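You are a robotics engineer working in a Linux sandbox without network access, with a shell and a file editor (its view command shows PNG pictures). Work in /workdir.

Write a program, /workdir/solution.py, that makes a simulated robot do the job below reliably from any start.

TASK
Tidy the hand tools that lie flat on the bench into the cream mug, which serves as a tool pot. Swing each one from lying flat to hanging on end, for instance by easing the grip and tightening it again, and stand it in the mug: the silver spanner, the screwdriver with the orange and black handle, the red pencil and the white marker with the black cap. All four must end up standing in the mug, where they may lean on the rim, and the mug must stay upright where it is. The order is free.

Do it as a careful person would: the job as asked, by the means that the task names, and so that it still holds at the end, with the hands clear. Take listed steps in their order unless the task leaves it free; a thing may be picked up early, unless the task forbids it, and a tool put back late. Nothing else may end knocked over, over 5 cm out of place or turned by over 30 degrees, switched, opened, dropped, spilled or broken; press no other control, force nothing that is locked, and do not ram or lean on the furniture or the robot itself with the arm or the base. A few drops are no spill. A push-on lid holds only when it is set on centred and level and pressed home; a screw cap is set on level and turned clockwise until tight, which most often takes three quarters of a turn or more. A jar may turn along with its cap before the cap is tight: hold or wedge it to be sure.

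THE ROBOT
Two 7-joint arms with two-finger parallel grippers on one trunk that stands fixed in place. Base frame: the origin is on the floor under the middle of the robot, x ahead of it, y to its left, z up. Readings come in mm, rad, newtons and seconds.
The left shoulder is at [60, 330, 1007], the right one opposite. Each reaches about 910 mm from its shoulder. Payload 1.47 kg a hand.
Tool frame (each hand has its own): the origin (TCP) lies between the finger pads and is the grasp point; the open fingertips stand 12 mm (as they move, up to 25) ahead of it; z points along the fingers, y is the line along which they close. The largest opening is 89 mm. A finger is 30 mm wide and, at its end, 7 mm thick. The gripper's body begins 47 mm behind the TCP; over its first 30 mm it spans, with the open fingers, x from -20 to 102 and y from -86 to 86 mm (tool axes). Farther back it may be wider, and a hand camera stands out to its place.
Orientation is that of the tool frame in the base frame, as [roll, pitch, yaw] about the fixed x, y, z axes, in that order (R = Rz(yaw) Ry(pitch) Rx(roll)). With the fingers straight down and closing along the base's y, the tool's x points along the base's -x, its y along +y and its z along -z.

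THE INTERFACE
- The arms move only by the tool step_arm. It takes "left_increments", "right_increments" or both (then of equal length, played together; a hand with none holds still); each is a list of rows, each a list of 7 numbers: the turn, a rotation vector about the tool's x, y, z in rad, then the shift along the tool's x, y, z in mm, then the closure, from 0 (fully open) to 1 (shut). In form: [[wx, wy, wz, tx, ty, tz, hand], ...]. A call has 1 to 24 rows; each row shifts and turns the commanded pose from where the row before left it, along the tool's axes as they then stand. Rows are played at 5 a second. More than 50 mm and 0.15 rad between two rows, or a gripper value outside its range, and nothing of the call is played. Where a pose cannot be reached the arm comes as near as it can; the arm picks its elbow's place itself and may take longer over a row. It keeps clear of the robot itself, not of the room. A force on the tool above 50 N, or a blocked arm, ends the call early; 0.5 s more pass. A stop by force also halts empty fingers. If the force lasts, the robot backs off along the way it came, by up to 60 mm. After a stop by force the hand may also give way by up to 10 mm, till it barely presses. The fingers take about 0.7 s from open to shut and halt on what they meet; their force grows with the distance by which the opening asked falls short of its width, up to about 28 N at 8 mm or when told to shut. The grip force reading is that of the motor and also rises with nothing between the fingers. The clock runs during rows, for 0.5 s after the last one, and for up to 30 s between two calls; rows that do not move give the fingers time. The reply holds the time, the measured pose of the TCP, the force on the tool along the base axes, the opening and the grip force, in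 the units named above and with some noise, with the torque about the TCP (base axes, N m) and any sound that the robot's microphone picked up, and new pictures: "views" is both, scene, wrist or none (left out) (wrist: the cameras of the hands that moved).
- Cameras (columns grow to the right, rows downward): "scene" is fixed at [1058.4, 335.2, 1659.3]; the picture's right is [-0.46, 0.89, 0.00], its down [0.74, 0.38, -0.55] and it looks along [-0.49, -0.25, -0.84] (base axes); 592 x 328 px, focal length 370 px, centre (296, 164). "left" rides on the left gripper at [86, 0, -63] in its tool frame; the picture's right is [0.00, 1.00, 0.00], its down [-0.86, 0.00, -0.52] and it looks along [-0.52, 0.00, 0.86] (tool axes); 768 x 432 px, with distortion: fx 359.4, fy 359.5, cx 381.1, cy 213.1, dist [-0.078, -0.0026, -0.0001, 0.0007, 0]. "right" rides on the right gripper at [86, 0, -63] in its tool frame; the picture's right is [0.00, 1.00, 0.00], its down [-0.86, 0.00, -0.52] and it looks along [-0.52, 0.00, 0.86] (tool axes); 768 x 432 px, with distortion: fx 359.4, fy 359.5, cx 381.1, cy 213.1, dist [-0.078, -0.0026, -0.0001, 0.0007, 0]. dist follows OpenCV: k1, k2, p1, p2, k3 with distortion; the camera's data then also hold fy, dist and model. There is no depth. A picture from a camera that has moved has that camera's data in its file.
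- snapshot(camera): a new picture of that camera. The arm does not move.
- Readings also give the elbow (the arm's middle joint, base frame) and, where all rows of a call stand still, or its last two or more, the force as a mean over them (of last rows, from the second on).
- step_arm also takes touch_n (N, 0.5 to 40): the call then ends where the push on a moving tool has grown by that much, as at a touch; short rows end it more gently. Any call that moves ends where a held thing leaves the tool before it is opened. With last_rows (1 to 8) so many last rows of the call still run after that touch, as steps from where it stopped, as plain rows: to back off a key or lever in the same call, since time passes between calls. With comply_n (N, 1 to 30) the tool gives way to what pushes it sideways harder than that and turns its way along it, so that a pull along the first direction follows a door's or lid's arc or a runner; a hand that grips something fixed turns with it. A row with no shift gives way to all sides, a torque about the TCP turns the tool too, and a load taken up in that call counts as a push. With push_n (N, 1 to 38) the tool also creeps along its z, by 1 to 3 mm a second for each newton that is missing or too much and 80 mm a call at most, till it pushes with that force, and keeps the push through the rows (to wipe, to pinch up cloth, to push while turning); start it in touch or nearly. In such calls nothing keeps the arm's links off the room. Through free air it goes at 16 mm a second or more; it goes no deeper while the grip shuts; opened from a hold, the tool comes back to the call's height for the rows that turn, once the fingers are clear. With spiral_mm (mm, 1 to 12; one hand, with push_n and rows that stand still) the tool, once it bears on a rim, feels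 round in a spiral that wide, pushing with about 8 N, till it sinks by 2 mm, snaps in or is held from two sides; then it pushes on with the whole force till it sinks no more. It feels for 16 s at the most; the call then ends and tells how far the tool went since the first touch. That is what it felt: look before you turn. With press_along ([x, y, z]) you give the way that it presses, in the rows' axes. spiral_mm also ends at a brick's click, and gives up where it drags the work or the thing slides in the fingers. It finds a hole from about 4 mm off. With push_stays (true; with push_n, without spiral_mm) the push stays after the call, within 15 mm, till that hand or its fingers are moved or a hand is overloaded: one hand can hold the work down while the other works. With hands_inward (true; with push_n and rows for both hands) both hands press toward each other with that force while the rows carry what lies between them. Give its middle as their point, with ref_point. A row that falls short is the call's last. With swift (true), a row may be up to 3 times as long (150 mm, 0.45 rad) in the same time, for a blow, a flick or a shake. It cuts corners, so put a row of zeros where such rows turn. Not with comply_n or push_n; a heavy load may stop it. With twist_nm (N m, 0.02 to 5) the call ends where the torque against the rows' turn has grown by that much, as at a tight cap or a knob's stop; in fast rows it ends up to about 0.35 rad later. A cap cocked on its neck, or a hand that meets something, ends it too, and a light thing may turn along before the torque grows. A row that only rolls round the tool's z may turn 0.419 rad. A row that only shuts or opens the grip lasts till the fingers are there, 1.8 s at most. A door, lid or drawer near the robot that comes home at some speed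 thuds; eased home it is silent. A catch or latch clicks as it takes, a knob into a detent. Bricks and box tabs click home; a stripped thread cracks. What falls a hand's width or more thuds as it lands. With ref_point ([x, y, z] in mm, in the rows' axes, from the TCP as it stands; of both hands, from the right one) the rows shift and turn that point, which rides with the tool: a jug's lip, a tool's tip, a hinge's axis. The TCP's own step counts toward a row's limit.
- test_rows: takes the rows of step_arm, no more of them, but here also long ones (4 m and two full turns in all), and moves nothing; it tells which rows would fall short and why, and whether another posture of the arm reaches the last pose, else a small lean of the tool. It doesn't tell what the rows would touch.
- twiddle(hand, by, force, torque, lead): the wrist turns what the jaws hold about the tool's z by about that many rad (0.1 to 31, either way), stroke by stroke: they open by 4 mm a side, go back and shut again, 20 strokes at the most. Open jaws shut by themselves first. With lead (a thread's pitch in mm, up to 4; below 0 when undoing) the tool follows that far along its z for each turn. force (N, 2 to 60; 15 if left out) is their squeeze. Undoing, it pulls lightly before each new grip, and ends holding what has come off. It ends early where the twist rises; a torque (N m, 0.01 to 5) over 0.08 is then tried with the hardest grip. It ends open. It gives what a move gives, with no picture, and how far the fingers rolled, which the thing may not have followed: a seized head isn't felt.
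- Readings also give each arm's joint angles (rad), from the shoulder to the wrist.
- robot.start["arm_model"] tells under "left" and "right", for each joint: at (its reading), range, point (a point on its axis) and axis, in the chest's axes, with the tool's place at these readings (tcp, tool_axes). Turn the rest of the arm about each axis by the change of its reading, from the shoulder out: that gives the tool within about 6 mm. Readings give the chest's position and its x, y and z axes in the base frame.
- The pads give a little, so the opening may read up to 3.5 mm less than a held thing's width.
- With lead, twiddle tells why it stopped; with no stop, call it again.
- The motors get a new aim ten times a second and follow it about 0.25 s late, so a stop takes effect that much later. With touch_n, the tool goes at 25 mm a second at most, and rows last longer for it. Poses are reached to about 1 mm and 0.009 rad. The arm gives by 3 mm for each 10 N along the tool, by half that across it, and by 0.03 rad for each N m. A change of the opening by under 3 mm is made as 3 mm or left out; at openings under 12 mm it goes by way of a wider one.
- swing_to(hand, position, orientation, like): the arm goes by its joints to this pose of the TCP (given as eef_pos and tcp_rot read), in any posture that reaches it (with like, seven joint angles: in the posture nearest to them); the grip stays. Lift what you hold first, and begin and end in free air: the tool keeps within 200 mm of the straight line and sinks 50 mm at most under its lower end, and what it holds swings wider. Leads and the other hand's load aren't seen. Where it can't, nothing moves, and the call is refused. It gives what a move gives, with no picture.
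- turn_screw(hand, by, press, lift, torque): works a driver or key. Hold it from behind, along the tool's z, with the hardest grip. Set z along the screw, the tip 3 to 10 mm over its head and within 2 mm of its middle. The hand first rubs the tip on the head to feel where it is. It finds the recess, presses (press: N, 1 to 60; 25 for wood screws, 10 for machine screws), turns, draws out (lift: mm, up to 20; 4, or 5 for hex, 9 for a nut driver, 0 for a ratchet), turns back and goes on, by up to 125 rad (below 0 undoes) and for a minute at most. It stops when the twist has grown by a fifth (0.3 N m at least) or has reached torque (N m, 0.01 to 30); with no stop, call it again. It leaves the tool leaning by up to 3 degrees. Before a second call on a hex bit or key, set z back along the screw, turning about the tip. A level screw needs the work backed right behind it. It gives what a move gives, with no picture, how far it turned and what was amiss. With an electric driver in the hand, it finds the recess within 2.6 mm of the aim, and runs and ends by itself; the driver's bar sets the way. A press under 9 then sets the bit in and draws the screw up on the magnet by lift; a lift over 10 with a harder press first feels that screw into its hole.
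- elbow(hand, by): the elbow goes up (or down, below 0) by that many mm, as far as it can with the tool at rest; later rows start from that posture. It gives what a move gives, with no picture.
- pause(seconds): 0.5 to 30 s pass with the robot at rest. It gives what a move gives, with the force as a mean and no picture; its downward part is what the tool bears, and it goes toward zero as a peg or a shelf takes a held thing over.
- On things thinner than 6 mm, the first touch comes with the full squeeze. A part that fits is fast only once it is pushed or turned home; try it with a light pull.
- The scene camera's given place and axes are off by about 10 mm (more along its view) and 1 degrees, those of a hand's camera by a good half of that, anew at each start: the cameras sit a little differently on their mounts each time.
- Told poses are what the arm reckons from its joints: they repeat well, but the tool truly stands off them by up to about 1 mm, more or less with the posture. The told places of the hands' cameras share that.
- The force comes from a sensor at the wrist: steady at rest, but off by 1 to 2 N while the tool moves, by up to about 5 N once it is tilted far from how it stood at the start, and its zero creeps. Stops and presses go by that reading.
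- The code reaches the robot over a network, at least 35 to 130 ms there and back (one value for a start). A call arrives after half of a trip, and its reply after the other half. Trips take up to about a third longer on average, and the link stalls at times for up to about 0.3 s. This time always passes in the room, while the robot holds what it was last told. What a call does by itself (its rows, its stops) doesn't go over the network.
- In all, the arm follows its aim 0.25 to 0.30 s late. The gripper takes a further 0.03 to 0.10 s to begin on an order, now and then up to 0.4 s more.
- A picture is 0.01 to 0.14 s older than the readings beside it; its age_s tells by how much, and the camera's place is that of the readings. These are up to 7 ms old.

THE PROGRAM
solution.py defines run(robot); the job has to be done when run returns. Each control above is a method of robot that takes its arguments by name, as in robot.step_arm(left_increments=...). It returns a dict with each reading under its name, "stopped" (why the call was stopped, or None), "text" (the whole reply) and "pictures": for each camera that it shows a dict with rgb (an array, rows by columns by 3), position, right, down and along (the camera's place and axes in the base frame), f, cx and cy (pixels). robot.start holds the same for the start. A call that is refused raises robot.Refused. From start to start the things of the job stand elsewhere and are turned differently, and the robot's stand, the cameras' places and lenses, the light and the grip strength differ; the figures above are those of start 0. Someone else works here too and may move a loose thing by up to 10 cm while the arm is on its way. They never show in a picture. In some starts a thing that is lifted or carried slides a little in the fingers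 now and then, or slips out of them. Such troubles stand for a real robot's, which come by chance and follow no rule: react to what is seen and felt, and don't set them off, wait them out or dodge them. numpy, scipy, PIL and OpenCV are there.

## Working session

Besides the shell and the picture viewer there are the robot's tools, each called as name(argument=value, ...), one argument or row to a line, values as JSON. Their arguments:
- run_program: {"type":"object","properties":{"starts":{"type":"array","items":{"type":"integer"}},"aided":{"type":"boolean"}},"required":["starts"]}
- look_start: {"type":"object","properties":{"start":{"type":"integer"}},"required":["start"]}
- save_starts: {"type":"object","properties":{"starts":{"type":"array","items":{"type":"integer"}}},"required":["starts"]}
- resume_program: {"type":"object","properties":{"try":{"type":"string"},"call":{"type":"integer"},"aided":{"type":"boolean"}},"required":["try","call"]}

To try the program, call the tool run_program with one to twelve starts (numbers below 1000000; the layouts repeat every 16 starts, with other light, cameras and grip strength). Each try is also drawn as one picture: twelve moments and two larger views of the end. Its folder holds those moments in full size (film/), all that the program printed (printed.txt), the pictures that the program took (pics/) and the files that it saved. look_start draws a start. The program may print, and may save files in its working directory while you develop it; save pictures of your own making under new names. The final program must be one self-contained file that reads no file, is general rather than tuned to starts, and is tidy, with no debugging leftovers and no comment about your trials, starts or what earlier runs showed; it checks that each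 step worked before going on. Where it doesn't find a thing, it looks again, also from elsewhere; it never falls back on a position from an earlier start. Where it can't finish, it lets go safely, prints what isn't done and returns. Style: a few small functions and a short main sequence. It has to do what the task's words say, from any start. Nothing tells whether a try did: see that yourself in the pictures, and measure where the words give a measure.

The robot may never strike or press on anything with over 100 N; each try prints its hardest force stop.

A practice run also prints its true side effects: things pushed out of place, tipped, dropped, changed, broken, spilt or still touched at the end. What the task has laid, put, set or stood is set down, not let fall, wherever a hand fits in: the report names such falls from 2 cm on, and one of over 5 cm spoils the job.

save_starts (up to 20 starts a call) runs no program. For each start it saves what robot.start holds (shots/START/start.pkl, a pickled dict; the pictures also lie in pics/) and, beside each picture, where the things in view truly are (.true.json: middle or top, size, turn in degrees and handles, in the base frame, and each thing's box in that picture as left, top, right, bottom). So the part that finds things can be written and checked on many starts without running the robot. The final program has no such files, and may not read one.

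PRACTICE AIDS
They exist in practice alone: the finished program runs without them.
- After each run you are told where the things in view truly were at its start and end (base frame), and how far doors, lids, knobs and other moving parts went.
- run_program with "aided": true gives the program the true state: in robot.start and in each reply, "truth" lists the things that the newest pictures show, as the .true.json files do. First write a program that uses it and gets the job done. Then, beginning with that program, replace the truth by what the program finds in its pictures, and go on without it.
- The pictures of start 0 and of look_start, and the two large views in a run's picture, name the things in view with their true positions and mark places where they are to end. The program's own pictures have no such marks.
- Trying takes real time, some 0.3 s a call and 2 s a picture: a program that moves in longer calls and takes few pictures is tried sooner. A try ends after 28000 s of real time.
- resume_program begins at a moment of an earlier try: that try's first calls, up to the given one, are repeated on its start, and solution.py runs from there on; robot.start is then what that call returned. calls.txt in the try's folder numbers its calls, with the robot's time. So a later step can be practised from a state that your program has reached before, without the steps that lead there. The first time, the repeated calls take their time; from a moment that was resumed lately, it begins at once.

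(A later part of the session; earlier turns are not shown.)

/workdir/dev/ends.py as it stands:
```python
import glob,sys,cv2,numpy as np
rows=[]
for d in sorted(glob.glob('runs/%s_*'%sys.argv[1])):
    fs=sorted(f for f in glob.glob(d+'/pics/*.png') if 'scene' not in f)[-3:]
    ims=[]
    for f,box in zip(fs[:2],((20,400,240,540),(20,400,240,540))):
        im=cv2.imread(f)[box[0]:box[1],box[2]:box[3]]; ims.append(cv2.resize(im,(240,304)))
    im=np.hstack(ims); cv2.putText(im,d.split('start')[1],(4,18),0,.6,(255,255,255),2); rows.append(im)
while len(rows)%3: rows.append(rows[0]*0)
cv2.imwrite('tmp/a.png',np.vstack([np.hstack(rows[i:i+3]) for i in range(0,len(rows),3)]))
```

run_program(
  starts=[9100,9101,9102,9103,9104,9105,9106,9107,9108,9109,9110,9111],
)

```text
start 9100: the program ran to its end; ended at 475 s after 277 calls; force stops 0; side effects: none; picture: runs/037_start9100/film.png
truly, at the start (base frame, mm): spanner middle [487.0, 394.0, 754.0], turned 102.0 degrees; mug middle [618.0, 51.0, 797.0], turned 14.0 degrees; cross screwdriver middle [540.0, -150.0, 765.0], turned -90.0 degrees; pencil middle [664.0, 419.0, 754.0], turned 108.0 degrees; whiteboard marker middle [627.0, -176.0, 759.0], turned -90.0 degrees
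truly, at the end (base frame, mm): spanner middle [589.0, 77.0, 844.0], turned -76.0 degrees; mug middle [618.0, 51.0, 797.0], turned 14.0 degrees; cross screwdriver middle [597.0, 31.0, 858.0], turned -88.0 degrees; pencil middle [580.0, 27.0, 836.0], turned 100.0 degrees; whiteboard marker middle [620.0, 57.0, 834.0], turned 36.0 degrees
truly, parts that move: home key slides from 0 (shut) to 2 (open) mm: -0 at the start, -0 to -0 on the way, -0 at the end; shutter key slides from 0 (shut) to 2 (open) mm: -0 at the start, -0 to -0 on the way, -0 at the end; tilt down key slides from 0 (shut) to 2 (open) mm: -0 at the start, -0 to -0 on the way, -0 at the end; tilt up key slides from 0 (shut) to 2 (open) mm: -0 at the start, -0 to -0 on the way, -0 at the end; elbow down key slides from 0 (shut) to 2 (open) mm: -0 at the start, -0 to -0 on the way, -0 at the end; lens focus ring turns from 0 (shut) to 120 (open) degrees: 0 at the start, 0 to 0 on the way, 0 at the end; camera head turns from 0 (shut) to 40 (open) degrees: 0 at the start, 0 to 0 on the way, 0 at the end; parts scale tare button slides from 0 (shut) to 2 (open) mm: -0 at the start, -0 to -0 on the way, -0 at the end
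screwdriver: it has slid too far in the fingers
screwdriver: it has slipped
All four tools stand in the mug.

start 9101: the program ran to its end; ended at 338 s after 171 calls; force stops 0; side effects: none; picture: runs/037_start9101/film.png
truly, at the start (base frame, mm): spanner middle [565.0, 400.0, 754.0], turned -92.0 degrees; mug middle [617.0, 123.0, 797.0], turned -59.0 degrees; cross screwdriver middle [540.0, -200.0, 765.0], turned -90.0 degrees; pencil middle [674.0, 296.0, 754.0], turned 58.0 degrees; whiteboard marker middle [627.0, -226.0, 759.0], turned -90.0 degrees; black marker cap middle [570.0, -225.0, 759.0], turned -90.0 degrees
truly, at the end (base frame, mm): spanner middle [599.0, 169.0, 843.0], turned -78.0 degrees; mug middle [617.0, 123.0, 797.0], turned -59.0 degrees; cross screwdriver middle [597.0, 121.0, 858.0], turned -99.0 degrees; pencil middle [578.0, 129.0, 841.0], turned -108.0 degrees; whiteboard marker middle [626.0, 144.0, 834.0], turned 44.0 degrees; black marker cap middle [625.0, 145.0, 777.0], turned 44.0 degrees
truly, parts that move: home key slides from 0 (shut) to 2 (open) mm: -0 at the start, -0 to -0 on the way, -0 at the end; shutter key slides from 0 (shut) to 2 (open) mm: -0 at the start, -0 to -0 on the way, -0 at the end; tilt down key slides from 0 (shut) to 2 (open) mm: -0 at the start, -0 to -0 on the way, -0 at the end; tilt up key slides from 0 (shut) to 2 (open) mm: -0 at the start, -0 to -0 on the way, -0 at the end; elbow down key slides from 0 (shut) to 2 (open) mm: -0 at the start, -0 to -0 on the way, -0 at the end; elbow up key slides from 0 (shut) to 2 (open) mm: -0 at the start, -0 to -0 on the way, -0 at the end; lens focus ring turns from 0 (shut) to 120 (open) degrees: 0 at the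 start, 0 to 0 on the way, 0 at the end; camera head turns from 0 (shut) to 40 (open) degrees: 0 at the start, 0 to 0 on the way, 0 at the end
All four tools stand in the mug.

start 9102: the program ran to its end; ended at 389 s after 210 calls; force stops 0; side effects: none; picture: runs/037_start9102/film.png
truly, at the start (base frame, mm): spanner middle [556.0, 321.0, 754.0], turned -76.0 degrees; mug middle [662.0, 52.0, 797.0], turned -80.0 degrees; cross screwdriver middle [590.0, -150.0, 765.0], turned -90.0 degrees; pencil middle [690.0, 430.0, 754.0], turned -131.0 degrees; whiteboard marker middle [677.0, -176.0, 759.0], turned -90.0 degrees; black marker cap middle [620.0, -176.0, 759.0], turned -90.0 degrees
truly, at the end (base frame, mm): spanner middle [637.0, 70.0, 834.0], turned 32.0 degrees; mug middle [662.0, 52.0, 797.0], turned -80.0 degrees; cross screwdriver middle [655.0, 53.0, 859.0], turned -87.0 degrees; pencil middle [637.0, 55.0, 833.0], turned 85.0 degrees; whiteboard marker middle [677.0, 73.0, 834.0], turned 54.0 degrees
truly, parts that move: home key slides from 0 (shut) to 2 (open) mm: -0 at the start, -0 to -0 on the way, -0 at the end; shutter key slides from 0 (shut) to 2 (open) mm: -0 at the start, -0 to -0 on the way, -0 at the end; tilt down key slides from 0 (shut) to 2 (open) mm: -0 at the start, -0 to -0 on the way, -0 at the end; tilt up key slides from 0 (shut) to 2 (open) mm: -0 at the start, -0 to -0 on the way, -0 at the end; elbow down key slides from 0 (shut) to 2 (open) mm: -0 at the start, -0 to -0 on the way, -0 at the end; tight bore of the green idler wheel slides from 0 (shut) to 5 (open) mm: 0 at the start, 0 to 0 on the way, 0 at the end; parts scale tare button slides from 0 (shut) to 2 (open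) mm: -0 at the start, -0 to -0 on the way, -0 at the end; lens focus ring turns from 0 (shut) to 120 (open) degrees: 0 at the start, 0 to 0 on the way, 0 at the end
All four tools stand in the mug.

start 9103: the program ran to its end; ended at 303 s after 159 calls; force stops 0; side effects: none; picture: runs/037_start9103/film.png
truly, at the start (base frame, mm): spanner middle [603.0, 211.0, 754.0], turned 163.0 degrees; mug middle [647.0, -52.0, 797.0], turned -126.0 degrees; cross screwdriver middle [598.0, -194.0, 765.0], turned -6.0 degrees; pencil middle [773.0, 146.0, 754.0], turned 5.0 degrees; whiteboard marker middle [677.0, -276.0, 759.0], turned -90.0 degrees; black marker cap middle [620.0, -276.0, 759.0], turned -90.0 degrees
truly, at the end (base frame, mm): spanner middle [651.0, -5.0, 843.0], turned -80.0 degrees; mug middle [647.0, -52.0, 797.0], turned -126.0 degrees; cross screwdriver middle [651.0, -54.0, 858.0], turned -113.0 degrees; pencil middle [633.0, -52.0, 834.0], turned 87.0 degrees; whiteboard marker middle [674.0, -30.0, 834.0], turned 31.0 degrees
truly, parts that move: home key slides from 0 (shut) to 2 (open) mm: -0 at the start, -0 to -0 on the way, -0 at the end; tilt down key slides from 0 (shut) to 2 (open) mm: -0 at the start, -0 to -0 on the way, -0 at the end; shutter key slides from 0 (shut) to 2 (open) mm: -0 at the start, -0 to -0 on the way, -0 at the end; elbow down key slides from 0 (shut) to 2 (open) mm: -0 at the start, -0 to -0 on the way, -0 at the end; tilt up key slides from 0 (shut) to 2 (open) mm: -0 at the start, -0 to -0 on the way, -0 at the end; lift down key slides from 0 (shut) to 2 (open) mm: -0 at the start, -0 to -0 on the way, -0 at the end; elbow up key slides from 0 (shut) to 2 (open)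 mm: -0 at the start, -0 to -0 on the way, -0 at the end; parts scale tare button slides from 0 (shut) to 2 (open) mm: -0 at the start, -0 to -0 on the way, -0 at the end
All four tools stand in the mug.

start 9104: the program ran to its end; ended at 313 s after 160 calls; force stops 0; side effects: none; picture: runs/037_start9104/film.png
truly, at the start (base frame, mm): spanner middle [638.0, 392.0, 754.0], turned -88.0 degrees; mug middle [688.0, 95.0, 797.0], turned 77.0 degrees; cross screwdriver middle [612.0, -47.0, 765.0], turned -16.0 degrees; pencil middle [747.0, 392.0, 754.0], turned -89.0 degrees; whiteboard marker middle [677.0, -176.0, 759.0], turned -90.0 degrees; black marker cap middle [620.0, -176.0, 759.0], turned -90.0 degrees
truly, at the end (base frame, mm): spanner middle [674.0, 109.0, 843.0], turned -74.0 degrees; mug middle [688.0, 95.0, 797.0], turned 77.0 degrees; cross screwdriver middle [672.0, 63.0, 858.0], turned -105.0 degrees; pencil middle [655.0, 67.0, 840.0], turned -98.0 degrees; whiteboard marker middle [702.0, 84.0, 834.0], turned 37.0 degrees
truly, parts that move: home key slides from 0 (shut) to 2 (open) mm: -0 at the start, -0 to -0 on the way, -0 at the end; shutter key slides from 0 (shut) to 2 (open) mm: -0 at the start, -0 to -0 on the way, -0 at the end; tilt down key slides from 0 (shut) to 2 (open) mm: -0 at the start, -0 to -0 on the way, -0 at the end; tilt up key slides from 0 (shut) to 2 (open) mm: -0 at the start, -0 to -0 on the way, -0 at the end; elbow down key slides from 0 (shut) to 2 (open) mm: -0 at the start, -0 to -0 on the way, -0 at the end; parts scale tare button slides from 0 (shut) to 2 (open) mm: -0 at the start, -0 to -0 on the way, -0 at the end; tight bore of the green idler wheel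 slides from 0 (shut) to 5 (open) mm: 0 at the start, 0 to 0 on the way, 0 at the end; lens focus ring turns from 0 (shut) to 120 (open) degrees: 0 at the start, 0 to 0 on the way, 0 at the end
All four tools stand in the mug.

start 9105: the program ran to its end; ended at 841 s after 470 calls; force stops 0; side effects: none; picture: runs/037_start9105/film.png
truly, at the start (base frame, mm): spanner middle [656.0, 217.0, 754.0], turned 166.0 degrees; mug middle [672.0, 90.0, 797.0], turned 116.0 degrees; cross screwdriver middle [590.0, -200.0, 765.0], turned -90.0 degrees; pencil middle [731.0, 406.0, 754.0], turned -136.0 degrees; whiteboard marker middle [677.0, -226.0, 759.0], turned -90.0 degrees; black marker cap middle [620.0, -225.0, 759.0], turned -90.0 degrees
truly, at the end (base frame, mm): spanner middle [669.0, 104.0, 842.0], turned -63.0 degrees; mug middle [672.0, 90.0, 797.0], turned 116.0 degrees; cross screwdriver middle [673.0, 59.0, 858.0], turned -105.0 degrees; pencil middle [656.0, 60.0, 834.0], turned 84.0 degrees; whiteboard marker middle [701.0, 80.0, 834.0], turned 40.0 degrees
truly, parts that move: home key slides from 0 (shut) to 2 (open) mm: -0 at the start, -0 to -0 on the way, -0 at the end; tilt down key slides from 0 (shut) to 2 (open) mm: -0 at the start, -0 to -0 on the way, -0 at the end; shutter key slides from 0 (shut) to 2 (open) mm: -0 at the start, -0 to -0 on the way, -0 at the end; elbow down key slides from 0 (shut) to 2 (open) mm: -0 at the start, -0 to -0 on the way, -0 at the end; tilt up key slides from 0 (shut) to 2 (open) mm: -0 at the start, -0 to -0 on the way, -0 at the end; elbow up key slides from 0 (shut) to 2 (open) mm: -0 at the start, -0 to -0 on the way, -0 at the end; lift down key slides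 from 0 (shut) to 2 (open) mm: -0 at the start, -0 to -0 on the way, -0 at the end; parts scale tare button slides from 0 (shut) to 2 (open) mm: -0 at the start, -0 to -0 on the way, -0 at the end
screwdriver: it has slipped
screwdriver: it has slipped
pencil: it has slipped
spanner: it has slipped
spanner: it has slipped
spanner: it has slipped
spanner: it has slipped
All four tools stand in the mug.

start 9106: the program ran to its end; ended at 313 s after 161 calls; force stops 0; side effects: none; picture: runs/037_start9106/film.png
truly, at the start (base frame, mm): spanner middle [560.0, 150.0, 754.0], turned -98.0 degrees; mug middle [684.0, 54.0, 797.0], turned 159.0 degrees; cross screwdriver middle [587.0, -146.0, 765.0], turned 165.0 degrees; pencil middle [658.0, 294.0, 754.0], turned -118.0 degrees; whiteboard marker middle [677.0, -226.0, 759.0], turned -90.0 degrees; black marker cap middle [620.0, -226.0, 759.0], turned -90.0 degrees
truly, at the end (base frame, mm): spanner middle [691.0, 79.0, 844.0], turned -84.0 degrees; mug middle [684.0, 54.0, 797.0], turned 159.0 degrees; cross screwdriver middle [695.0, 35.0, 858.0], turned -103.0 degrees; pencil middle [678.0, 29.0, 838.0], turned -81.0 degrees; whiteboard marker middle [720.0, 55.0, 834.0], turned 33.0 degrees
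truly, parts that move: home key slides from 0 (shut) to 2 (open) mm: -0 at the start, -0 to -0 on the way, -0 at the end; tilt down key slides from 0 (shut) to 2 (open) mm: -0 at the start, -0 to -0 on the way, -0 at the end; shutter key slides from 0 (shut) to 2 (open) mm: -0 at the start, -0 to -0 on the way, -0 at the end; elbow down key slides from 0 (shut) to 2 (open) mm: -0 at the start, -0 to -0 on the way, -0 at the end; tilt up key slides from 0 (shut) to 2 (open) mm: -0 at the start, -0 to -0 on the way, -0 at the end; elbow up key slides from 0 (shut) to 2 (open) mm: -0 at the start, -0 to -0 on the way, -0 at the end; lift down key slides from 0 (shut) to 2 (open) mm: -0 at the start, -0 to -0 on the way, -0 at the end; parts scale tare button slides from 0 (shut) to 2 (open) mm: -0 at the start, -0 to -0 on the way, -0 at the end
All four tools stand in the mug.

start 9107: the program ran to its end; ended at 286 s after 162 calls; force stops 0; side effects: none; picture: runs/037_start9107/film.png
truly, at the start (base frame, mm): spanner middle [408.0, 231.0, 754.0], turned 41.0 degrees; mug middle [511.0, 23.0, 797.0], turned -51.0 degrees; cross screwdriver middle [404.0, -171.0, 765.0], turned -84.0 degrees; pencil middle [566.0, 359.0, 754.0], turned -96.0 degrees; whiteboard marker middle [527.0, -276.0, 759.0], turned -90.0 degrees; black marker cap middle [470.0, -276.0, 759.0], turned -90.0 degrees
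truly, at the end (base frame, mm): spanner middle [493.0, 69.0, 843.0], turned -80.0 degrees; mug middle [511.0, 23.0, 797.0], turned -51.0 degrees; cross screwdriver middle [492.0, 23.0, 858.0], turned -98.0 degrees; pencil middle [474.0, 21.0, 838.0], turned -87.0 degrees; whiteboard marker middle [518.0, 45.0, 834.0], turned 45.0 degrees; parts scale tare button middle [639.0, -415.0, 769.0], slid to -0.0 (shut 0.0, open 2.0); home key middle [647.0, 454.0, 778.0], slid to -0.0 (shut 0.0, open 2.0); tilt down key middle [647.0, 482.0, 778.0], slid to -0.0 (shut 0.0, open 2.0); elbow down key middle [647.0, 510.0, 778.0], slid to -0.0 (shut 0.0, open 2.0); shutter key middle [681.0, 454.0, 778.0], slid to -0.0 (shut 0.0, open 2.0); black marker cap middle [517.0, 46.0, 777.0], turned 45.0 degrees
truly, parts that move: parts scale tare button slides from 0 (shut) to 2 (open) mm: -0 at the start, -0 to -0 on the way, -0 at the end; home key slides from 0 (shut) to 2 (open) mm: -0 at the start, -0 to -0 on the way, -0 at the end; shutter key slides from 0 (shut) to 2 (open) mm: -0 at the start, -0 to -0 on the way, -0 at the end; tilt down key slides from 0 (shut) to 2 (open) mm: -0 at the start, -0 to -0 on the way, -0 at the end; tilt up key slides from 0 (shut) to 2 (open) mm: -0 at the start, -0 to -0 on the way, -0 at the end; elbow down key slides from 0 (shut) to 2 (open) mm: -0 at the start, -0 to -0 on the way, -0 at the end; elbow up key slides from 0 (shut) to 2 (open) mm: -0 at the start, -0 to -0 on the way, -0 at the end; lift down key slides from 0 (shut) to 2 (open) mm: -0 at the start, -0 to -0 on the way, -0 at the end
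All four tools stand in the mug.

start 9108: the program ran to its end; ended at 662 s after 373 calls; force stops 0; side effects: none; picture: runs/037_start9108/film.png
truly, at the start (base frame, mm): spanner middle [624.0, 231.0, 754.0], turned 167.0 degrees; mug middle [697.0, 7.0, 797.0], turned -92.0 degrees; cross screwdriver middle [541.0, -219.0, 765.0], turned -90.0 degrees; pencil middle [685.0, 395.0, 754.0], turned -67.0 degrees; whiteboard marker middle [677.0, -226.0, 759.0], turned -90.0 degrees; black marker cap middle [620.0, -225.0, 759.0], turned -90.0 degrees
truly, at the end (base frame, mm): spanner middle [689.0, 56.0, 844.0], turned -83.0 degrees; mug middle [697.0, 7.0, 797.0], turned -92.0 degrees; cross screwdriver middle [690.0, 9.0, 858.0], turned -110.0 degrees; pencil middle [673.0, 9.0, 837.0], turned -91.0 degrees; whiteboard marker middle [718.0, 32.0, 834.0], turned 32.0 degrees
truly, parts that move: home key slides from 0 (shut) to 2 (open) mm: -0 at the start, -0 to -0 on the way, -0 at the end; tilt down key slides from 0 (shut) to 2 (open) mm: -0 at the start, -0 to -0 on the way, -0 at the end; shutter key slides from 0 (shut) to 2 (open) mm: -0 at the start, -0 to -0 on the way, -0 at the end; elbow down key slides from 0 (shut) to 2 (open) mm: -0 at the start, -0 to -0 on the way, -0 at the end; tilt up key slides from 0 (shut) to 2 (open) mm: -0 at the start, -0 to -0 on the way, -0 at the end; elbow up key slides from 0 (shut) to 2 (open) mm: -0 at the start, -0 to -0 on the way, -0 at the end; lift down key slides from 0 (shut) to 2 (open) mm: -0 at the start, -0 to -0 on the way, -0 at the end; parts scale tare button slides from 0 (shut) to 2 (open) mm: -0 at the start, -0 to -0 on the way, -0 at the end
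screwdriver: the fingers do not hold it
spanner: it has slipped
spanner: it has slipped
spanner: it has slipped
spanner: it has slipped
All four tools stand in the mug.

start 9109: the program ran to its end; ended at 551 s after 292 calls; force stops 0; side effects: none; picture: runs/037_start9109/film.png
truly, at the start (base frame, mm): spanner middle [531.0, 200.0, 754.0], turned -100.0 degrees; mug middle [699.0, 43.0, 797.0], turned 96.0 degrees; cross screwdriver middle [641.0, -196.0, 765.0], turned 163.0 degrees; pencil middle [674.0, 230.0, 754.0], turned 59.0 degrees; whiteboard marker middle [677.0, -276.0, 759.0], turned -90.0 degrees; black marker cap middle [620.0, -275.0, 759.0], turned -90.0 degrees
truly, at the end (base frame, mm): spanner middle [695.0, 57.0, 843.0], turned -66.0 degrees; mug middle [699.0, 43.0, 797.0], turned 96.0 degrees; cross screwdriver middle [694.0, 10.0, 858.0], turned -90.0 degrees; pencil middle [675.0, 15.0, 834.0], turned 76.0 degrees; whiteboard marker middle [719.0, 31.0, 834.0], turned 38.0 degrees
truly, parts that move: home key slides from 0 (shut) to 2 (open) mm: -0 at the start, -0 to -0 on the way, -0 at the end; tilt down key slides from 0 (shut) to 2 (open) mm: -0 at the start, -0 to -0 on the way, -0 at the end; shutter key slides from 0 (shut) to 2 (open) mm: -0 at the start, -0 to -0 on the way, -0 at the end; elbow down key slides from 0 (shut) to 2 (open) mm: -0 at the start, -0 to -0 on the way, -0 at the end; tilt up key slides from 0 (shut) to 2 (open) mm: -0 at the start, -0 to -0 on the way, -0 at the end; lift down key slides from 0 (shut) to 2 (open) mm: -0 at the start, -0 to -0 on the way, -0 at the end; elbow up key slides from 0 (shut) to 2 (open) mm: -0 at the start, -0 to -0 on the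 way, -0 at the end; parts scale tare button slides from 0 (shut) to 2 (open) mm: -0 at the start, -0 to -0 on the way, -0 at the end
screwdriver: it has slipped
spanner: the fingers do not hold it
spanner: it does not go down in the mug
All four tools stand in the mug.

start 9110: the program ran to its end; ended at 358 s after 188 calls; force stops 0; side effects: none; picture: runs/037_start9110/film.png
truly, at the start (base frame, mm): spanner middle [480.0, 260.0, 754.0], turned -98.0 degrees; mug middle [627.0, 141.0, 797.0], turned -16.0 degrees; cross screwdriver middle [516.0, -100.0, 765.0], turned -138.0 degrees; pencil middle [648.0, 279.0, 754.0], turned -153.0 degrees; whiteboard marker middle [627.0, -226.0, 759.0], turned -90.0 degrees
truly, at the end (base frame, mm): spanner middle [598.0, 176.0, 843.0], turned -69.0 degrees; mug middle [627.0, 141.0, 797.0], turned -16.0 degrees; cross screwdriver middle [604.0, 132.0, 858.0], turned -95.0 degrees; pencil middle [587.0, 128.0, 836.0], turned 97.0 degrees; whiteboard marker middle [626.0, 157.0, 834.0], turned 51.0 degrees; black marker cap middle [625.0, 158.0, 777.0], turned 51.0 degrees
truly, parts that move: home key slides from 0 (shut) to 2 (open) mm: -0 at the start, -0 to -0 on the way, -0 at the end; shutter key slides from 0 (shut) to 2 (open) mm: -0 at the start, -0 to -0 on the way, -0 at the end; tilt down key slides from 0 (shut) to 2 (open) mm: -0 at the start, -0 to -0 on the way, -0 at the end; tilt up key slides from 0 (shut) to 2 (open) mm: -0 at the start, -0 to -0 on the way, -0 at the end; elbow down key slides from 0 (shut) to 2 (open) mm: -0 at the start, -0 to -0 on the way, -0 at the end; elbow up key slides from 0 (shut) to 2 (open) mm: -0 at the start, -0 to -0 on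 the way, -0 at the end; lens focus ring turns from 0 (shut) to 120 (open) degrees: 0 at the start, 0 to 0 on the way, 0 at the end; camera head turns from 0 (shut) to 40 (open) degrees: 0 at the start, 0 to 0 on the way, 0 at the end
screwdriver: the fingers do not hold it
All four tools stand in the mug.

start 9111: the program ran to its end; ended at 352 s after 186 calls; force stops 0; side effects: none; picture: runs/037_start9111/film.png
truly, at the start (base frame, mm): spanner middle [580.0, 155.0, 754.0], turned 82.0 degrees; mug middle [710.0, -84.0, 797.0], turned 14.0 degrees; cross screwdriver middle [602.0, -279.0, 765.0], turned 82.0 degrees; pencil middle [718.0, 229.0, 754.0], turned 173.0 degrees; whiteboard marker middle [727.0, -276.0, 759.0], turned -90.0 degrees; black marker cap middle [670.0, -276.0, 759.0], turned -90.0 degrees
truly, at the end (base frame, mm): spanner middle [679.0, -59.0, 843.0], turned -74.0 degrees; mug middle [710.0, -84.0, 797.0], turned 15.0 degrees; cross screwdriver middle [714.0, -103.0, 851.0], turned -17.0 degrees; pencil middle [661.0, -94.0, 842.0], turned -103.0 degrees
truly, parts that move: home key slides from 0 (shut) to 2 (open) mm: -0 at the start, -0 to -0 on the way, -0 at the end; tilt down key slides from 0 (shut) to 2 (open) mm: -0 at the start, -0 to -0 on the way, -0 at the end; shutter key slides from 0 (shut) to 2 (open) mm: -0 at the start, -0 to -0 on the way, -0 at the end; elbow down key slides from 0 (shut) to 2 (open) mm: -0 at the start, -0 to -0 on the way, -0 at the end; tilt up key slides from 0 (shut) to 2 (open) mm: -0 at the start, -0 to -0 on the way, -0 at the end; lift down key slides from 0 (shut) to 2 (open) mm: -0 at the start, -0 to -0 on the way, -0 at the end; elbow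 up key slides from 0 (shut) to 2 (open) mm: -0 at the start, -0 to -0 on the way, -0 at the end; pan right key slides from 0 (shut) to 2 (open) mm: -0 at the start, -0 to -0 on the way, -0 at the end
spanner: the fingers do not hold it
All four tools stand in the mug.
```

```bash
cd /workdir; python3 dev/ends.py 037
```

```text
(no output)
```

View /workdir/tmp/a.png

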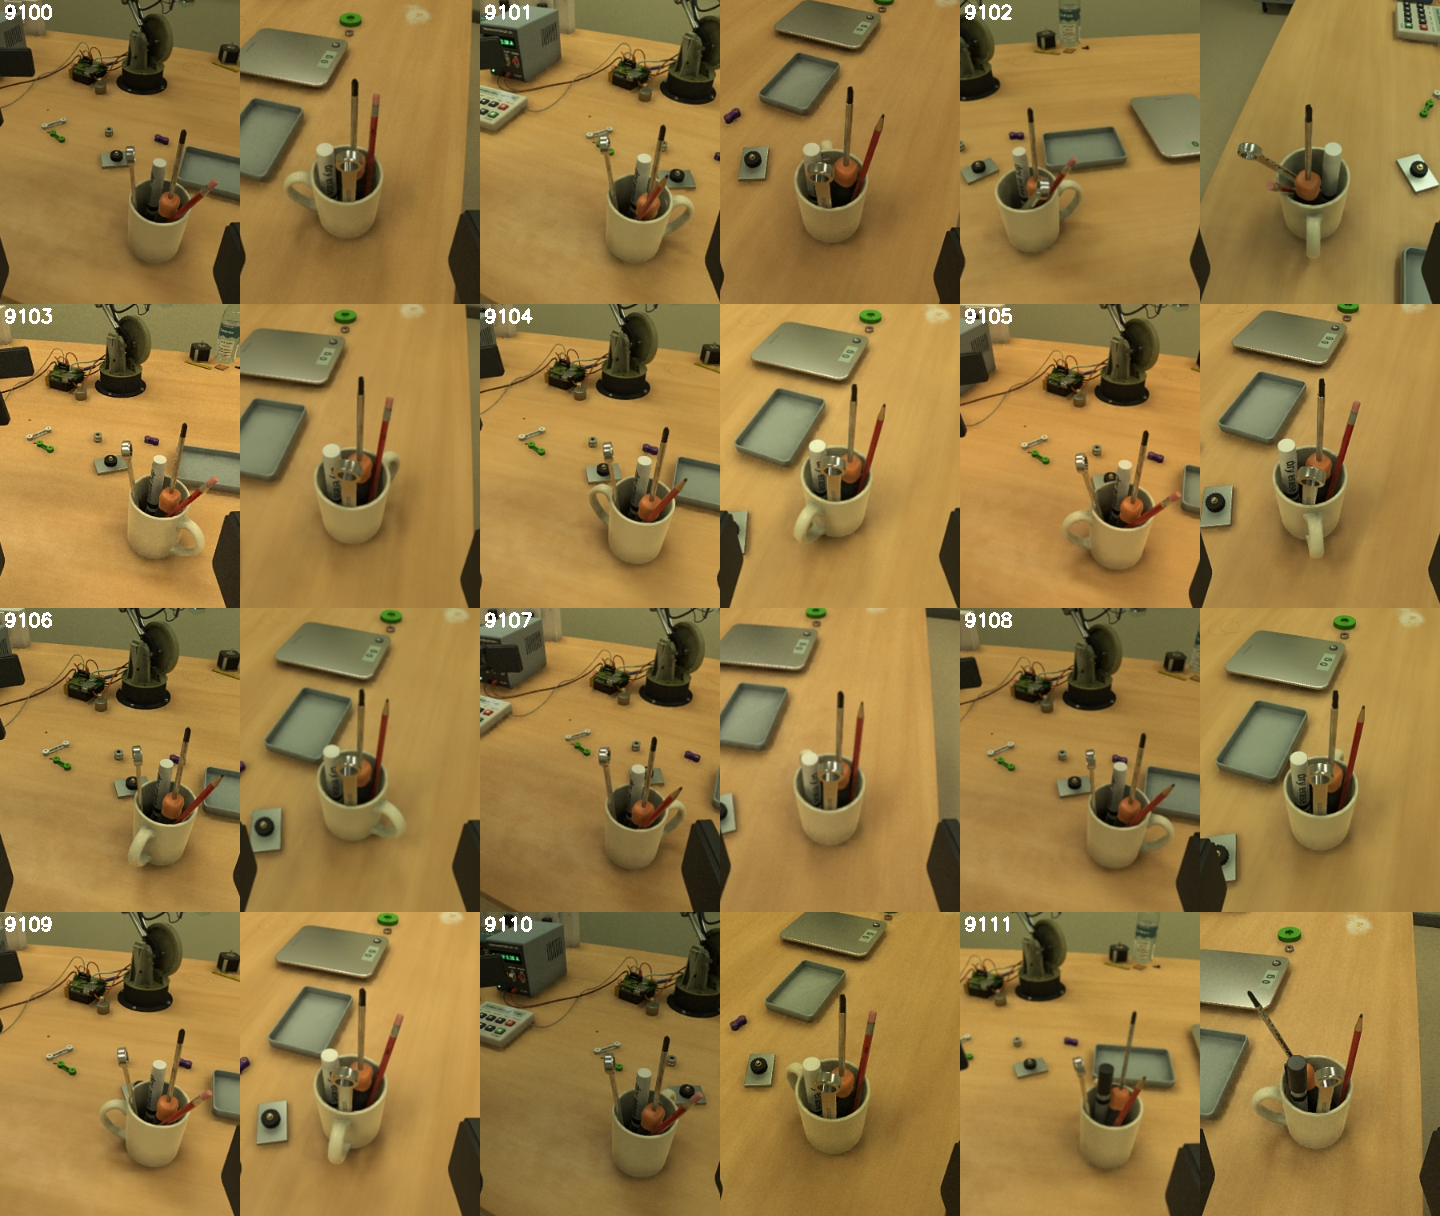

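run_program(
  starts=[9112,9113,9114,9115,9116,9117,9118,9119,9128,9129,9130,9131],
)

```text
start 9112: the program ran to its end; ended at 310 s after 161 calls; force stops 0; side effects: none; picture: runs/038_start9112/film.png
truly, at the start (base frame, mm): spanner middle [638.0, 290.0, 754.0], turned -82.0 degrees; mug middle [688.0, 15.0, 797.0], turned -21.0 degrees; cross screwdriver middle [550.0, -294.0, 765.0], turned 87.0 degrees; pencil middle [752.0, 264.0, 754.0], turned -64.0 degrees; whiteboard marker middle [677.0, -276.0, 759.0], turned -90.0 degrees
truly, at the end (base frame, mm): spanner middle [660.0, 50.0, 841.0], turned -61.0 degrees; mug middle [688.0, 15.0, 797.0], turned -21.0 degrees; cross screwdriver middle [666.0, 4.0, 858.0], turned -110.0 degrees; pencil middle [649.0, 5.0, 834.0], turned 89.0 degrees; whiteboard marker middle [692.0, 25.0, 834.0], turned 40.0 degrees
truly, parts that move: home key slides from 0 (shut) to 2 (open) mm: -0 at the start, -0 to -0 on the way, -0 at the end; tilt down key slides from 0 (shut) to 2 (open) mm: -0 at the start, -0 to -0 on the way, -0 at the end; shutter key slides from 0 (shut) to 2 (open) mm: -0 at the start, -0 to -0 on the way, -0 at the end; elbow down key slides from 0 (shut) to 2 (open) mm: -0 at the start, -0 to -0 on the way, -0 at the end; tilt up key slides from 0 (shut) to 2 (open) mm: -0 at the start, -0 to -0 on the way, -0 at the end; lift down key slides from 0 (shut) to 2 (open) mm: -0 at the start, -0 to -0 on the way, -0 at the end; elbow up key slides from 0 (shut) to 2 (open) mm: -0 at the start, -0 to -0 on the way, -0 at the end; parts scale tare button slides from 0 (shut) to 2 (open) mm: -0 at the start, -0 to -0 on the way, -0 at the end
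All four tools stand in the mug.

start 9113: the program ran to its end; ended at 428 s after 238 calls; force stops 0; side effects: none; picture: runs/038_start9113/film.png
truly, at the start (base frame, mm): spanner middle [614.0, 204.0, 754.0], turned 83.0 degrees; mug middle [705.0, 111.0, 797.0], turned 99.0 degrees; cross screwdriver middle [562.0, -194.0, 765.0], turned 92.0 degrees; pencil middle [765.0, 353.0, 754.0], turned -132.0 degrees; whiteboard marker middle [677.0, -276.0, 759.0], turned -90.0 degrees; black marker cap middle [620.0, -276.0, 759.0], turned -90.0 degrees
truly, at the end (base frame, mm): spanner middle [703.0, 125.0, 843.0], turned 90.0 degrees; mug middle [705.0, 111.0, 797.0], turned 99.0 degrees; cross screwdriver middle [699.0, 75.0, 858.0], turned -101.0 degrees; pencil middle [679.0, 81.0, 842.0], turned -113.0 degrees; whiteboard marker middle [723.0, 98.0, 834.0], turned 39.0 degrees
truly, parts that move: home key slides from 0 (shut) to 2 (open) mm: -0 at the start, -0 to -0 on the way, -0 at the end; tilt down key slides from 0 (shut) to 2 (open) mm: -0 at the start, -0 to -0 on the way, -0 at the end; shutter key slides from 0 (shut) to 2 (open) mm: -0 at the start, -0 to -0 on the way, -0 at the end; elbow down key slides from 0 (shut) to 2 (open) mm: -0 at the start, -0 to -0 on the way, -0 at the end; tilt up key slides from 0 (shut) to 2 (open) mm: -0 at the start, -0 to -0 on the way, -0 at the end; lift down key slides from 0 (shut) to 2 (open) mm: -0 at the start, -0 to -0 on the way, -0 at the end; elbow up key slides from 0 (shut) to 2 (open) mm: -0 at the start, -0 to -0 on the way, -0 at the end; parts scale tare button slides from 0 (shut) to 2 (open) mm: -0 at the start, -0 to -0 on the way, -0 at the end
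screwdriver: it has slipped
screwdriver: it has slipped
All four tools stand in the mug.

start 9114: the program ran to its end; ended at 358 s after 184 calls; force stops 0; side effects: none; picture: runs/038_start9114/film.png
truly, at the start (base frame, mm): spanner middle [521.0, 305.0, 754.0], turned -98.0 degrees; mug middle [628.0, 187.0, 797.0], turned 161.0 degrees; cross screwdriver middle [480.0, -96.0, 765.0], turned -104.0 degrees; pencil middle [687.0, 407.0, 754.0], turned 34.0 degrees; whiteboard marker middle [627.0, -176.0, 759.0], turned -90.0 degrees; black marker cap middle [570.0, -175.0, 759.0], turned -90.0 degrees
truly, at the end (base frame, mm): spanner middle [642.0, 213.0, 842.0], turned -76.0 degrees; mug middle [628.0, 187.0, 797.0], turned 161.0 degrees; cross screwdriver middle [640.0, 164.0, 858.0], turned -82.0 degrees; pencil middle [619.0, 169.0, 835.0], turned -104.0 degrees; whiteboard marker middle [666.0, 186.0, 834.0], turned 61.0 degrees; black marker cap middle [665.0, 187.0, 777.0], turned 61.0 degrees
truly, parts that move: home key slides from 0 (shut) to 2 (open) mm: -0 at the start, -0 to -0 on the way, -0 at the end; shutter key slides from 0 (shut) to 2 (open) mm: -0 at the start, -0 to -0 on the way, -0 at the end; tilt down key slides from 0 (shut) to 2 (open) mm: -0 at the start, -0 to -0 on the way, -0 at the end; tilt up key slides from 0 (shut) to 2 (open) mm: -0 at the start, -0 to -0 on the way, -0 at the end; elbow down key slides from 0 (shut) to 2 (open) mm: -0 at the start, -0 to -0 on the way, -0 at the end; lens focus ring turns from 0 (shut) to 120 (open) degrees: 0 at the start, 0 to 0 on the way, 0 at the end; camera head turns from 0 (shut) to 40 (open) degrees: 0 at the start, 0 to 0 on the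 way, 0 at the end; parts scale tare button slides from 0 (shut) to 2 (open) mm: -0 at the start, -0 to -0 on the way, -0 at the end
screwdriver: a finger came down on something
All four tools stand in the mug.

start 9115: the program ran to its end; ended at 311 s after 164 calls; force stops 0; side effects: none; picture: runs/038_start9115/film.png
truly, at the start (base frame, mm): spanner middle [576.0, 313.0, 754.0], turned 104.0 degrees; mug middle [640.0, 39.0, 797.0], turned -114.0 degrees; cross screwdriver middle [493.0, -148.0, 765.0], turned 87.0 degrees; pencil middle [620.0, 176.0, 754.0], turned -15.0 degrees; whiteboard marker middle [627.0, -276.0, 759.0], turned -90.0 degrees; black marker cap middle [570.0, -276.0, 759.0], turned -90.0 degrees
truly, at the end (base frame, mm): spanner middle [634.0, 86.0, 843.0], turned -79.0 degrees; mug middle [640.0, 39.0, 797.0], turned -114.0 degrees; cross screwdriver middle [641.0, 41.0, 858.0], turned -105.0 degrees; pencil middle [624.0, 36.0, 837.0], turned 100.0 degrees; whiteboard marker middle [667.0, 65.0, 834.0], turned 43.0 degrees
truly, parts that move: home key slides from 0 (shut) to 2 (open) mm: -0 at the start, -0 to -0 on the way, -0 at the end; tilt down key slides from 0 (shut) to 2 (open) mm: -0 at the start, -0 to -0 on the way, -0 at the end; shutter key slides from 0 (shut) to 2 (open) mm: -0 at the start, -0 to -0 on the way, -0 at the end; elbow down key slides from 0 (shut) to 2 (open) mm: -0 at the start, -0 to -0 on the way, -0 at the end; tilt up key slides from 0 (shut) to 2 (open) mm: -0 at the start, -0 to -0 on the way, -0 at the end; elbow up key slides from 0 (shut) to 2 (open) mm: -0 at the start, -0 to -0 on the way, -0 at the end; lift down key slides from 0 (shut) to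 2 (open) mm: -0 at the start, -0 to -0 on the way, -0 at the end; lift up key slides from 0 (shut) to 2 (open) mm: -0 at the start, -0 to -0 on the way, -0 at the end
All four tools stand in the mug.

start 9116: the program ran to its end; ended at 715 s after 379 calls; force stops 0; side effects: none; picture: runs/038_start9116/film.png
truly, at the start (base frame, mm): spanner middle [487.0, 394.0, 754.0], turned 102.0 degrees; mug middle [618.0, 51.0, 797.0], turned 14.0 degrees; cross screwdriver middle [540.0, -150.0, 765.0], turned -90.0 degrees; pencil middle [664.0, 419.0, 754.0], turned 108.0 degrees; whiteboard marker middle [627.0, -176.0, 759.0], turned -90.0 degrees; black marker cap middle [570.0, -176.0, 759.0], turned -90.0 degrees
truly, at the end (base frame, mm): spanner middle [592.0, 78.0, 843.0], turned -78.0 degrees; mug middle [618.0, 51.0, 797.0], turned 14.0 degrees; cross screwdriver middle [592.0, 37.0, 858.0], turned -171.0 degrees; pencil middle [580.0, 27.0, 837.0], turned 103.0 degrees; whiteboard marker middle [618.0, 53.0, 834.0], turned 37.0 degrees
truly, parts that move: home key slides from 0 (shut) to 2 (open) mm: -0 at the start, -0 to -0 on the way, -0 at the end; shutter key slides from 0 (shut) to 2 (open) mm: -0 at the start, -0 to -0 on the way, -0 at the end; tilt down key slides from 0 (shut) to 2 (open) mm: -0 at the start, -0 to -0 on the way, -0 at the end; tilt up key slides from 0 (shut) to 2 (open) mm: -0 at the start, -0 to -0 on the way, -0 at the end; elbow down key slides from 0 (shut) to 2 (open) mm: -0 at the start, -0 to -0 on the way, -0 at the end; lens focus ring turns from 0 (shut) to 120 (open) degrees: 0 at the start, 0 to 0 on the way, 0 at the end; camera head turns from 0 (shut) to 40 (open)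 degrees: 0 at the start, 0 to 0 on the way, 0 at the end; tight bore of the green idler wheel slides from 0 (shut) to 5 (open) mm: 0 at the start, 0 to 0 on the way, 0 at the end
screwdriver: it has slid too far in the fingers
screwdriver: it has slid too far in the fingers
pencil: it has slipped
All four tools stand in the mug.

start 9117: the program ran to its end; ended at 504 s after 273 calls; force stops 0; side effects: none; picture: runs/038_start9117/film.png
truly, at the start (base frame, mm): spanner middle [565.0, 400.0, 754.0], turned -92.0 degrees; mug middle [617.0, 122.0, 797.0], turned -59.0 degrees; cross screwdriver middle [540.0, -200.0, 765.0], turned -90.0 degrees; pencil middle [674.0, 296.0, 754.0], turned 58.0 degrees; whiteboard marker middle [627.0, -226.0, 759.0], turned -90.0 degrees; black marker cap middle [570.0, -226.0, 759.0], turned -90.0 degrees
truly, at the end (base frame, mm): spanner middle [600.0, 169.0, 843.0], turned -77.0 degrees; mug middle [617.0, 122.0, 797.0], turned -59.0 degrees; cross screwdriver middle [602.0, 131.0, 858.0], turned 95.0 degrees; pencil middle [584.0, 121.0, 837.0], turned -89.0 degrees; whiteboard marker middle [627.0, 148.0, 834.0], turned 58.0 degrees; black marker cap middle [626.0, 149.0, 777.0], turned 58.0 degrees
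truly, parts that move: home key slides from 0 (shut) to 2 (open) mm: -0 at the start, -0 to -0 on the way, -0 at the end; shutter key slides from 0 (shut) to 2 (open) mm: -0 at the start, -0 to -0 on the way, -0 at the end; tilt down key slides from 0 (shut) to 2 (open) mm: -0 at the start, -0 to -0 on the way, -0 at the end; tilt up key slides from 0 (shut) to 2 (open) mm: -0 at the start, -0 to -0 on the way, -0 at the end; elbow down key slides from 0 (shut) to 2 (open) mm: -0 at the start, -0 to -0 on the way, -0 at the end; elbow up key slides from 0 (shut) to 2 (open) mm: -0 at the start, -0 to -0 on the way, -0 at the end; lens focus ring turns from 0 (shut) to 120 (open) degrees: 0 at the start, 0 to 0 on the way, 0 at the end; camera head turns from 0 (shut) to 40 (open) degrees: 0 at the start, 0 to 0 on the way, 0 at the end
screwdriver: it has slipped
screwdriver: it has slipped
screwdriver: it has slipped
All four tools stand in the mug.

start 9118: the program ran to its end; ended at 322 s after 164 calls; force stops 0; side effects: none; picture: runs/038_start9118/film.png
truly, at the start (base frame, mm): spanner middle [556.0, 321.0, 754.0], turned -76.0 degrees; mug middle [662.0, 52.0, 797.0], turned -80.0 degrees; cross screwdriver middle [590.0, -150.0, 765.0], turned -90.0 degrees; pencil middle [690.0, 430.0, 754.0], turned -131.0 degrees; whiteboard marker middle [677.0, -176.0, 759.0], turned -90.0 degrees; black marker cap middle [620.0, -176.0, 759.0], turned -90.0 degrees
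truly, at the end (base frame, mm): spanner middle [651.0, 101.0, 843.0], turned -71.0 degrees; mug middle [662.0, 52.0, 797.0], turned -80.0 degrees; cross screwdriver middle [651.0, 56.0, 858.0], turned -104.0 degrees; pencil middle [634.0, 56.0, 836.0], turned 87.0 degrees; whiteboard marker middle [677.0, 78.0, 834.0], turned 45.0 degrees
truly, parts that move: home key slides from 0 (shut) to 2 (open) mm: -0 at the start, -0 to -0 on the way, -0 at the end; shutter key slides from 0 (shut) to 2 (open) mm: -0 at the start, -0 to -0 on the way, -0 at the end; tilt down key slides from 0 (shut) to 2 (open) mm: -0 at the start, -0 to -0 on the way, -0 at the end; tilt up key slides from 0 (shut) to 2 (open) mm: -0 at the start, -0 to -0 on the way, -0 at the end; elbow down key slides from 0 (shut) to 2 (open) mm: -0 at the start, -0 to -0 on the way, -0 at the end; tight bore of the green idler wheel slides from 0 (shut) to 5 (open) mm: 0 at the start, 0 to 0 on the way, 0 at the end; parts scale tare button slides from 0 (shut) to 2 (open) mm: -0 at the start, -0 to -0 on the way, -0 at the end; lens focus ring turns from 0 (shut) to 120 (open) degrees: 0 at the start, 0 to 0 on the way, 0 at the end
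All four tools stand in the mug.

start 9119: the program ran to its end; ended at 300 s after 161 calls; force stops 0; side effects: none; picture: runs/038_start9119/film.png
truly, at the start (base frame, mm): spanner middle [603.0, 211.0, 754.0], turned 163.0 degrees; mug middle [647.0, -52.0, 797.0], turned -126.0 degrees; cross screwdriver middle [598.0, -194.0, 765.0], turned -6.0 degrees; pencil middle [773.0, 146.0, 754.0], turned 5.0 degrees; whiteboard marker middle [677.0, -276.0, 759.0], turned -90.0 degrees; black marker cap middle [620.0, -275.0, 759.0], turned -90.0 degrees
truly, at the end (base frame, mm): spanner middle [648.0, -6.0, 843.0], turned -74.0 degrees; mug middle [647.0, -52.0, 797.0], turned -126.0 degrees; cross screwdriver middle [649.0, -51.0, 858.0], turned -113.0 degrees; pencil middle [632.0, -54.0, 837.0], turned 95.0 degrees; whiteboard marker middle [677.0, -29.0, 834.0], turned 33.0 degrees
truly, parts that move: home key slides from 0 (shut) to 2 (open) mm: -0 at the start, -0 to -0 on the way, -0 at the end; tilt down key slides from 0 (shut) to 2 (open) mm: -0 at the start, -0 to -0 on the way, -0 at the end; shutter key slides from 0 (shut) to 2 (open) mm: -0 at the start, -0 to -0 on the way, -0 at the end; elbow down key slides from 0 (shut) to 2 (open) mm: -0 at the start, -0 to -0 on the way, -0 at the end; tilt up key slides from 0 (shut) to 2 (open) mm: -0 at the start, -0 to -0 on the way, -0 at the end; lift down key slides from 0 (shut) to 2 (open) mm: -0 at the start, -0 to -0 on the way, -0 at the end; elbow up key slides from 0 (shut) to 2 (open) mm: -0 at the start, -0 to -0 on the way, -0 at the end; parts scale tare button slides from 0 (shut) to 2 (open) mm: -0 at the start, -0 to -0 on the way, -0 at the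 end
All four tools stand in the mug.

start 9128: the program ran to its end; ended at 313 s after 163 calls; force stops 0; side effects: none; picture: runs/038_start9128/film.png
truly, at the start (base frame, mm): spanner middle [638.0, 290.0, 754.0], turned -82.0 degrees; mug middle [688.0, 15.0, 797.0], turned -21.0 degrees; cross screwdriver middle [550.0, -294.0, 765.0], turned 88.0 degrees; pencil middle [752.0, 264.0, 754.0], turned -64.0 degrees; whiteboard marker middle [677.0, -276.0, 759.0], turned -90.0 degrees; black marker cap middle [620.0, -275.0, 759.0], turned -90.0 degrees
truly, at the end (base frame, mm): spanner middle [662.0, 52.0, 843.0], turned -75.0 degrees; mug middle [688.0, 15.0, 797.0], turned -21.0 degrees; cross screwdriver middle [666.0, 6.0, 858.0], turned -109.0 degrees; pencil middle [649.0, 3.0, 835.0], turned 94.0 degrees; whiteboard marker middle [688.0, 28.0, 834.0], turned 36.0 degrees
truly, parts that move: home key slides from 0 (shut) to 2 (open) mm: -0 at the start, -0 to -0 on the way, -0 at the end; tilt down key slides from 0 (shut) to 2 (open) mm: -0 at the start, -0 to -0 on the way, -0 at the end; shutter key slides from 0 (shut) to 2 (open) mm: -0 at the start, -0 to -0 on the way, -0 at the end; elbow down key slides from 0 (shut) to 2 (open) mm: -0 at the start, -0 to -0 on the way, -0 at the end; tilt up key slides from 0 (shut) to 2 (open) mm: -0 at the start, -0 to -0 on the way, -0 at the end; lift down key slides from 0 (shut) to 2 (open) mm: -0 at the start, -0 to -0 on the way, -0 at the end; elbow up key slides from 0 (shut) to 2 (open) mm: -0 at the start, -0 to -0 on the way, -0 at the end; parts scale tare button slides from 0 (shut) to 2 (open) mm: -0 at the start, -0 to -0 on the way, -0 at the end
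All four tools stand in the mug.

start 9129: the program ran to its end; ended at 356 s after 189 calls; force stops 0; side effects: none; picture: runs/038_start9129/film.png
truly, at the start (base frame, mm): spanner middle [614.0, 204.0, 754.0], turned 83.0 degrees; mug middle [705.0, 111.0, 797.0], turned 99.0 degrees; cross screwdriver middle [562.0, -194.0, 765.0], turned 92.0 degrees; pencil middle [765.0, 353.0, 754.0], turned -132.0 degrees; whiteboard marker middle [677.0, -276.0, 759.0], turned -90.0 degrees
truly, at the end (base frame, mm): spanner middle [704.0, 124.0, 844.0], turned 89.0 degrees; mug middle [705.0, 111.0, 797.0], turned 99.0 degrees; cross screwdriver middle [703.0, 75.0, 858.0], turned -104.0 degrees; pencil middle [686.0, 74.0, 836.0], turned -85.0 degrees; whiteboard marker middle [727.0, 102.0, 834.0], turned 38.0 degrees
truly, parts that move: home key slides from 0 (shut) to 2 (open) mm: -0 at the start, -0 to -0 on the way, -0 at the end; tilt down key slides from 0 (shut) to 2 (open) mm: -0 at the start, -0 to -0 on the way, -0 at the end; shutter key slides from 0 (shut) to 2 (open) mm: -0 at the start, -0 to -0 on the way, -0 at the end; elbow down key slides from 0 (shut) to 2 (open) mm: -0 at the start, -0 to -0 on the way, -0 at the end; tilt up key slides from 0 (shut) to 2 (open) mm: -0 at the start, -0 to -0 on the way, -0 at the end; lift down key slides from 0 (shut) to 2 (open) mm: -0 at the start, -0 to -0 on the way, -0 at the end; elbow up key slides from 0 (shut) to 2 (open) mm: -0 at the start, -0 to -0 on the way, -0 at the end; lens focus ring turns from 0 (shut) to 120 (open) degrees: 0 at the start, 0 to 0 on the way, 0 at the end
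screwdriver: the fingers do not hold it
All four tools stand in the mug.

start 9130: the program ran to its end; ended at 357 s after 193 calls; force stops 0; side effects: none; picture: runs/038_start9130/film.png
truly, at the start (base frame, mm): spanner middle [521.0, 305.0, 754.0], turned -98.0 degrees; mug middle [628.0, 187.0, 797.0], turned 161.0 degrees; cross screwdriver middle [480.0, -96.0, 765.0], turned -104.0 degrees; pencil middle [687.0, 407.0, 754.0], turned 34.0 degrees; whiteboard marker middle [627.0, -176.0, 759.0], turned -90.0 degrees; black marker cap middle [570.0, -176.0, 759.0], turned -90.0 degrees
truly, at the end (base frame, mm): spanner middle [628.0, 210.0, 844.0], turned -62.0 degrees; mug middle [628.0, 187.0, 797.0], turned 161.0 degrees; cross screwdriver middle [663.0, 163.0, 856.0], turned -21.0 degrees; pencil middle [629.0, 163.0, 830.0], turned 88.0 degrees; whiteboard marker middle [663.0, 190.0, 834.0], turned 46.0 degrees; black marker cap middle [662.0, 191.0, 777.0], turned 46.0 degrees
truly, parts that move: home key slides from 0 (shut) to 2 (open) mm: -0 at the start, -0 to -0 on the way, -0 at the end; shutter key slides from 0 (shut) to 2 (open) mm: -0 at the start, -0 to -0 on the way, -0 at the end; tilt down key slides from 0 (shut) to 2 (open) mm: -0 at the start, -0 to -0 on the way, -0 at the end; tilt up key slides from 0 (shut) to 2 (open) mm: -0 at the start, -0 to -0 on the way, -0 at the end; elbow down key slides from 0 (shut) to 2 (open) mm: -0 at the start, -0 to -0 on the way, -0 at the end; lens focus ring turns from 0 (shut) to 120 (open) degrees: 0 at the start, 0 to 0 on the way, 0 at the end; camera head turns from 0 (shut) to 40 (open) degrees: 0 at the start, 0 to 0 on the way, 0 at the end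; parts scale tare button slides from 0 (shut) to 2 (open) mm: -0 at the start, -0 to -0 on the way, -0 at the end
pencil: the fingers do not hold it
All four tools stand in the mug.

start 9131: the program ran to its end; ended at 394 s after 206 calls; force stops 0; side effects: none; picture: runs/038_start9131/film.png
truly, at the start (base frame, mm): spanner middle [576.0, 313.0, 754.0], turned 104.0 degrees; mug middle [640.0, 39.0, 797.0], turned -114.0 degrees; cross screwdriver middle [493.0, -148.0, 765.0], turned 87.0 degrees; pencil middle [620.0, 176.0, 754.0], turned -15.0 degrees; whiteboard marker middle [627.0, -276.0, 759.0], turned -90.0 degrees; black marker cap middle [570.0, -276.0, 759.0], turned -90.0 degrees
truly, at the end (base frame, mm): spanner middle [628.0, 47.0, 831.0], turned 56.0 degrees; mug middle [640.0, 39.0, 797.0], turned -114.0 degrees; cross screwdriver middle [658.0, 32.0, 857.0], turned -31.0 degrees; pencil middle [632.0, 38.0, 830.0], turned 90.0 degrees; whiteboard marker middle [666.0, 61.0, 834.0], turned 41.0 degrees
truly, parts that move: home key slides from 0 (shut) to 2 (open) mm: -0 at the start, -0 to -0 on the way, -0 at the end; tilt down key slides from 0 (shut) to 2 (open) mm: -0 at the start, -0 to -0 on the way, -0 at the end; shutter key slides from 0 (shut) to 2 (open) mm: -0 at the start, -0 to -0 on the way, -0 at the end; elbow down key slides from 0 (shut) to 2 (open) mm: -0 at the start, -0 to -0 on the way, -0 at the end; tilt up key slides from 0 (shut) to 2 (open) mm: -0 at the start, -0 to -0 on the way, -0 at the end; elbow up key slides from 0 (shut) to 2 (open) mm: -0 at the start, -0 to -0 on the way, -0 at the end; lift down key slides from 0 (shut) to 2 (open) mm: -0 at the start,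 -0 to -0 on the way, -0 at the end; lens focus ring turns from 0 (shut) to 120 (open) degrees: 0 at the start, 0 to 0 on the way, 0 at the end
All four tools stand in the mug.
```

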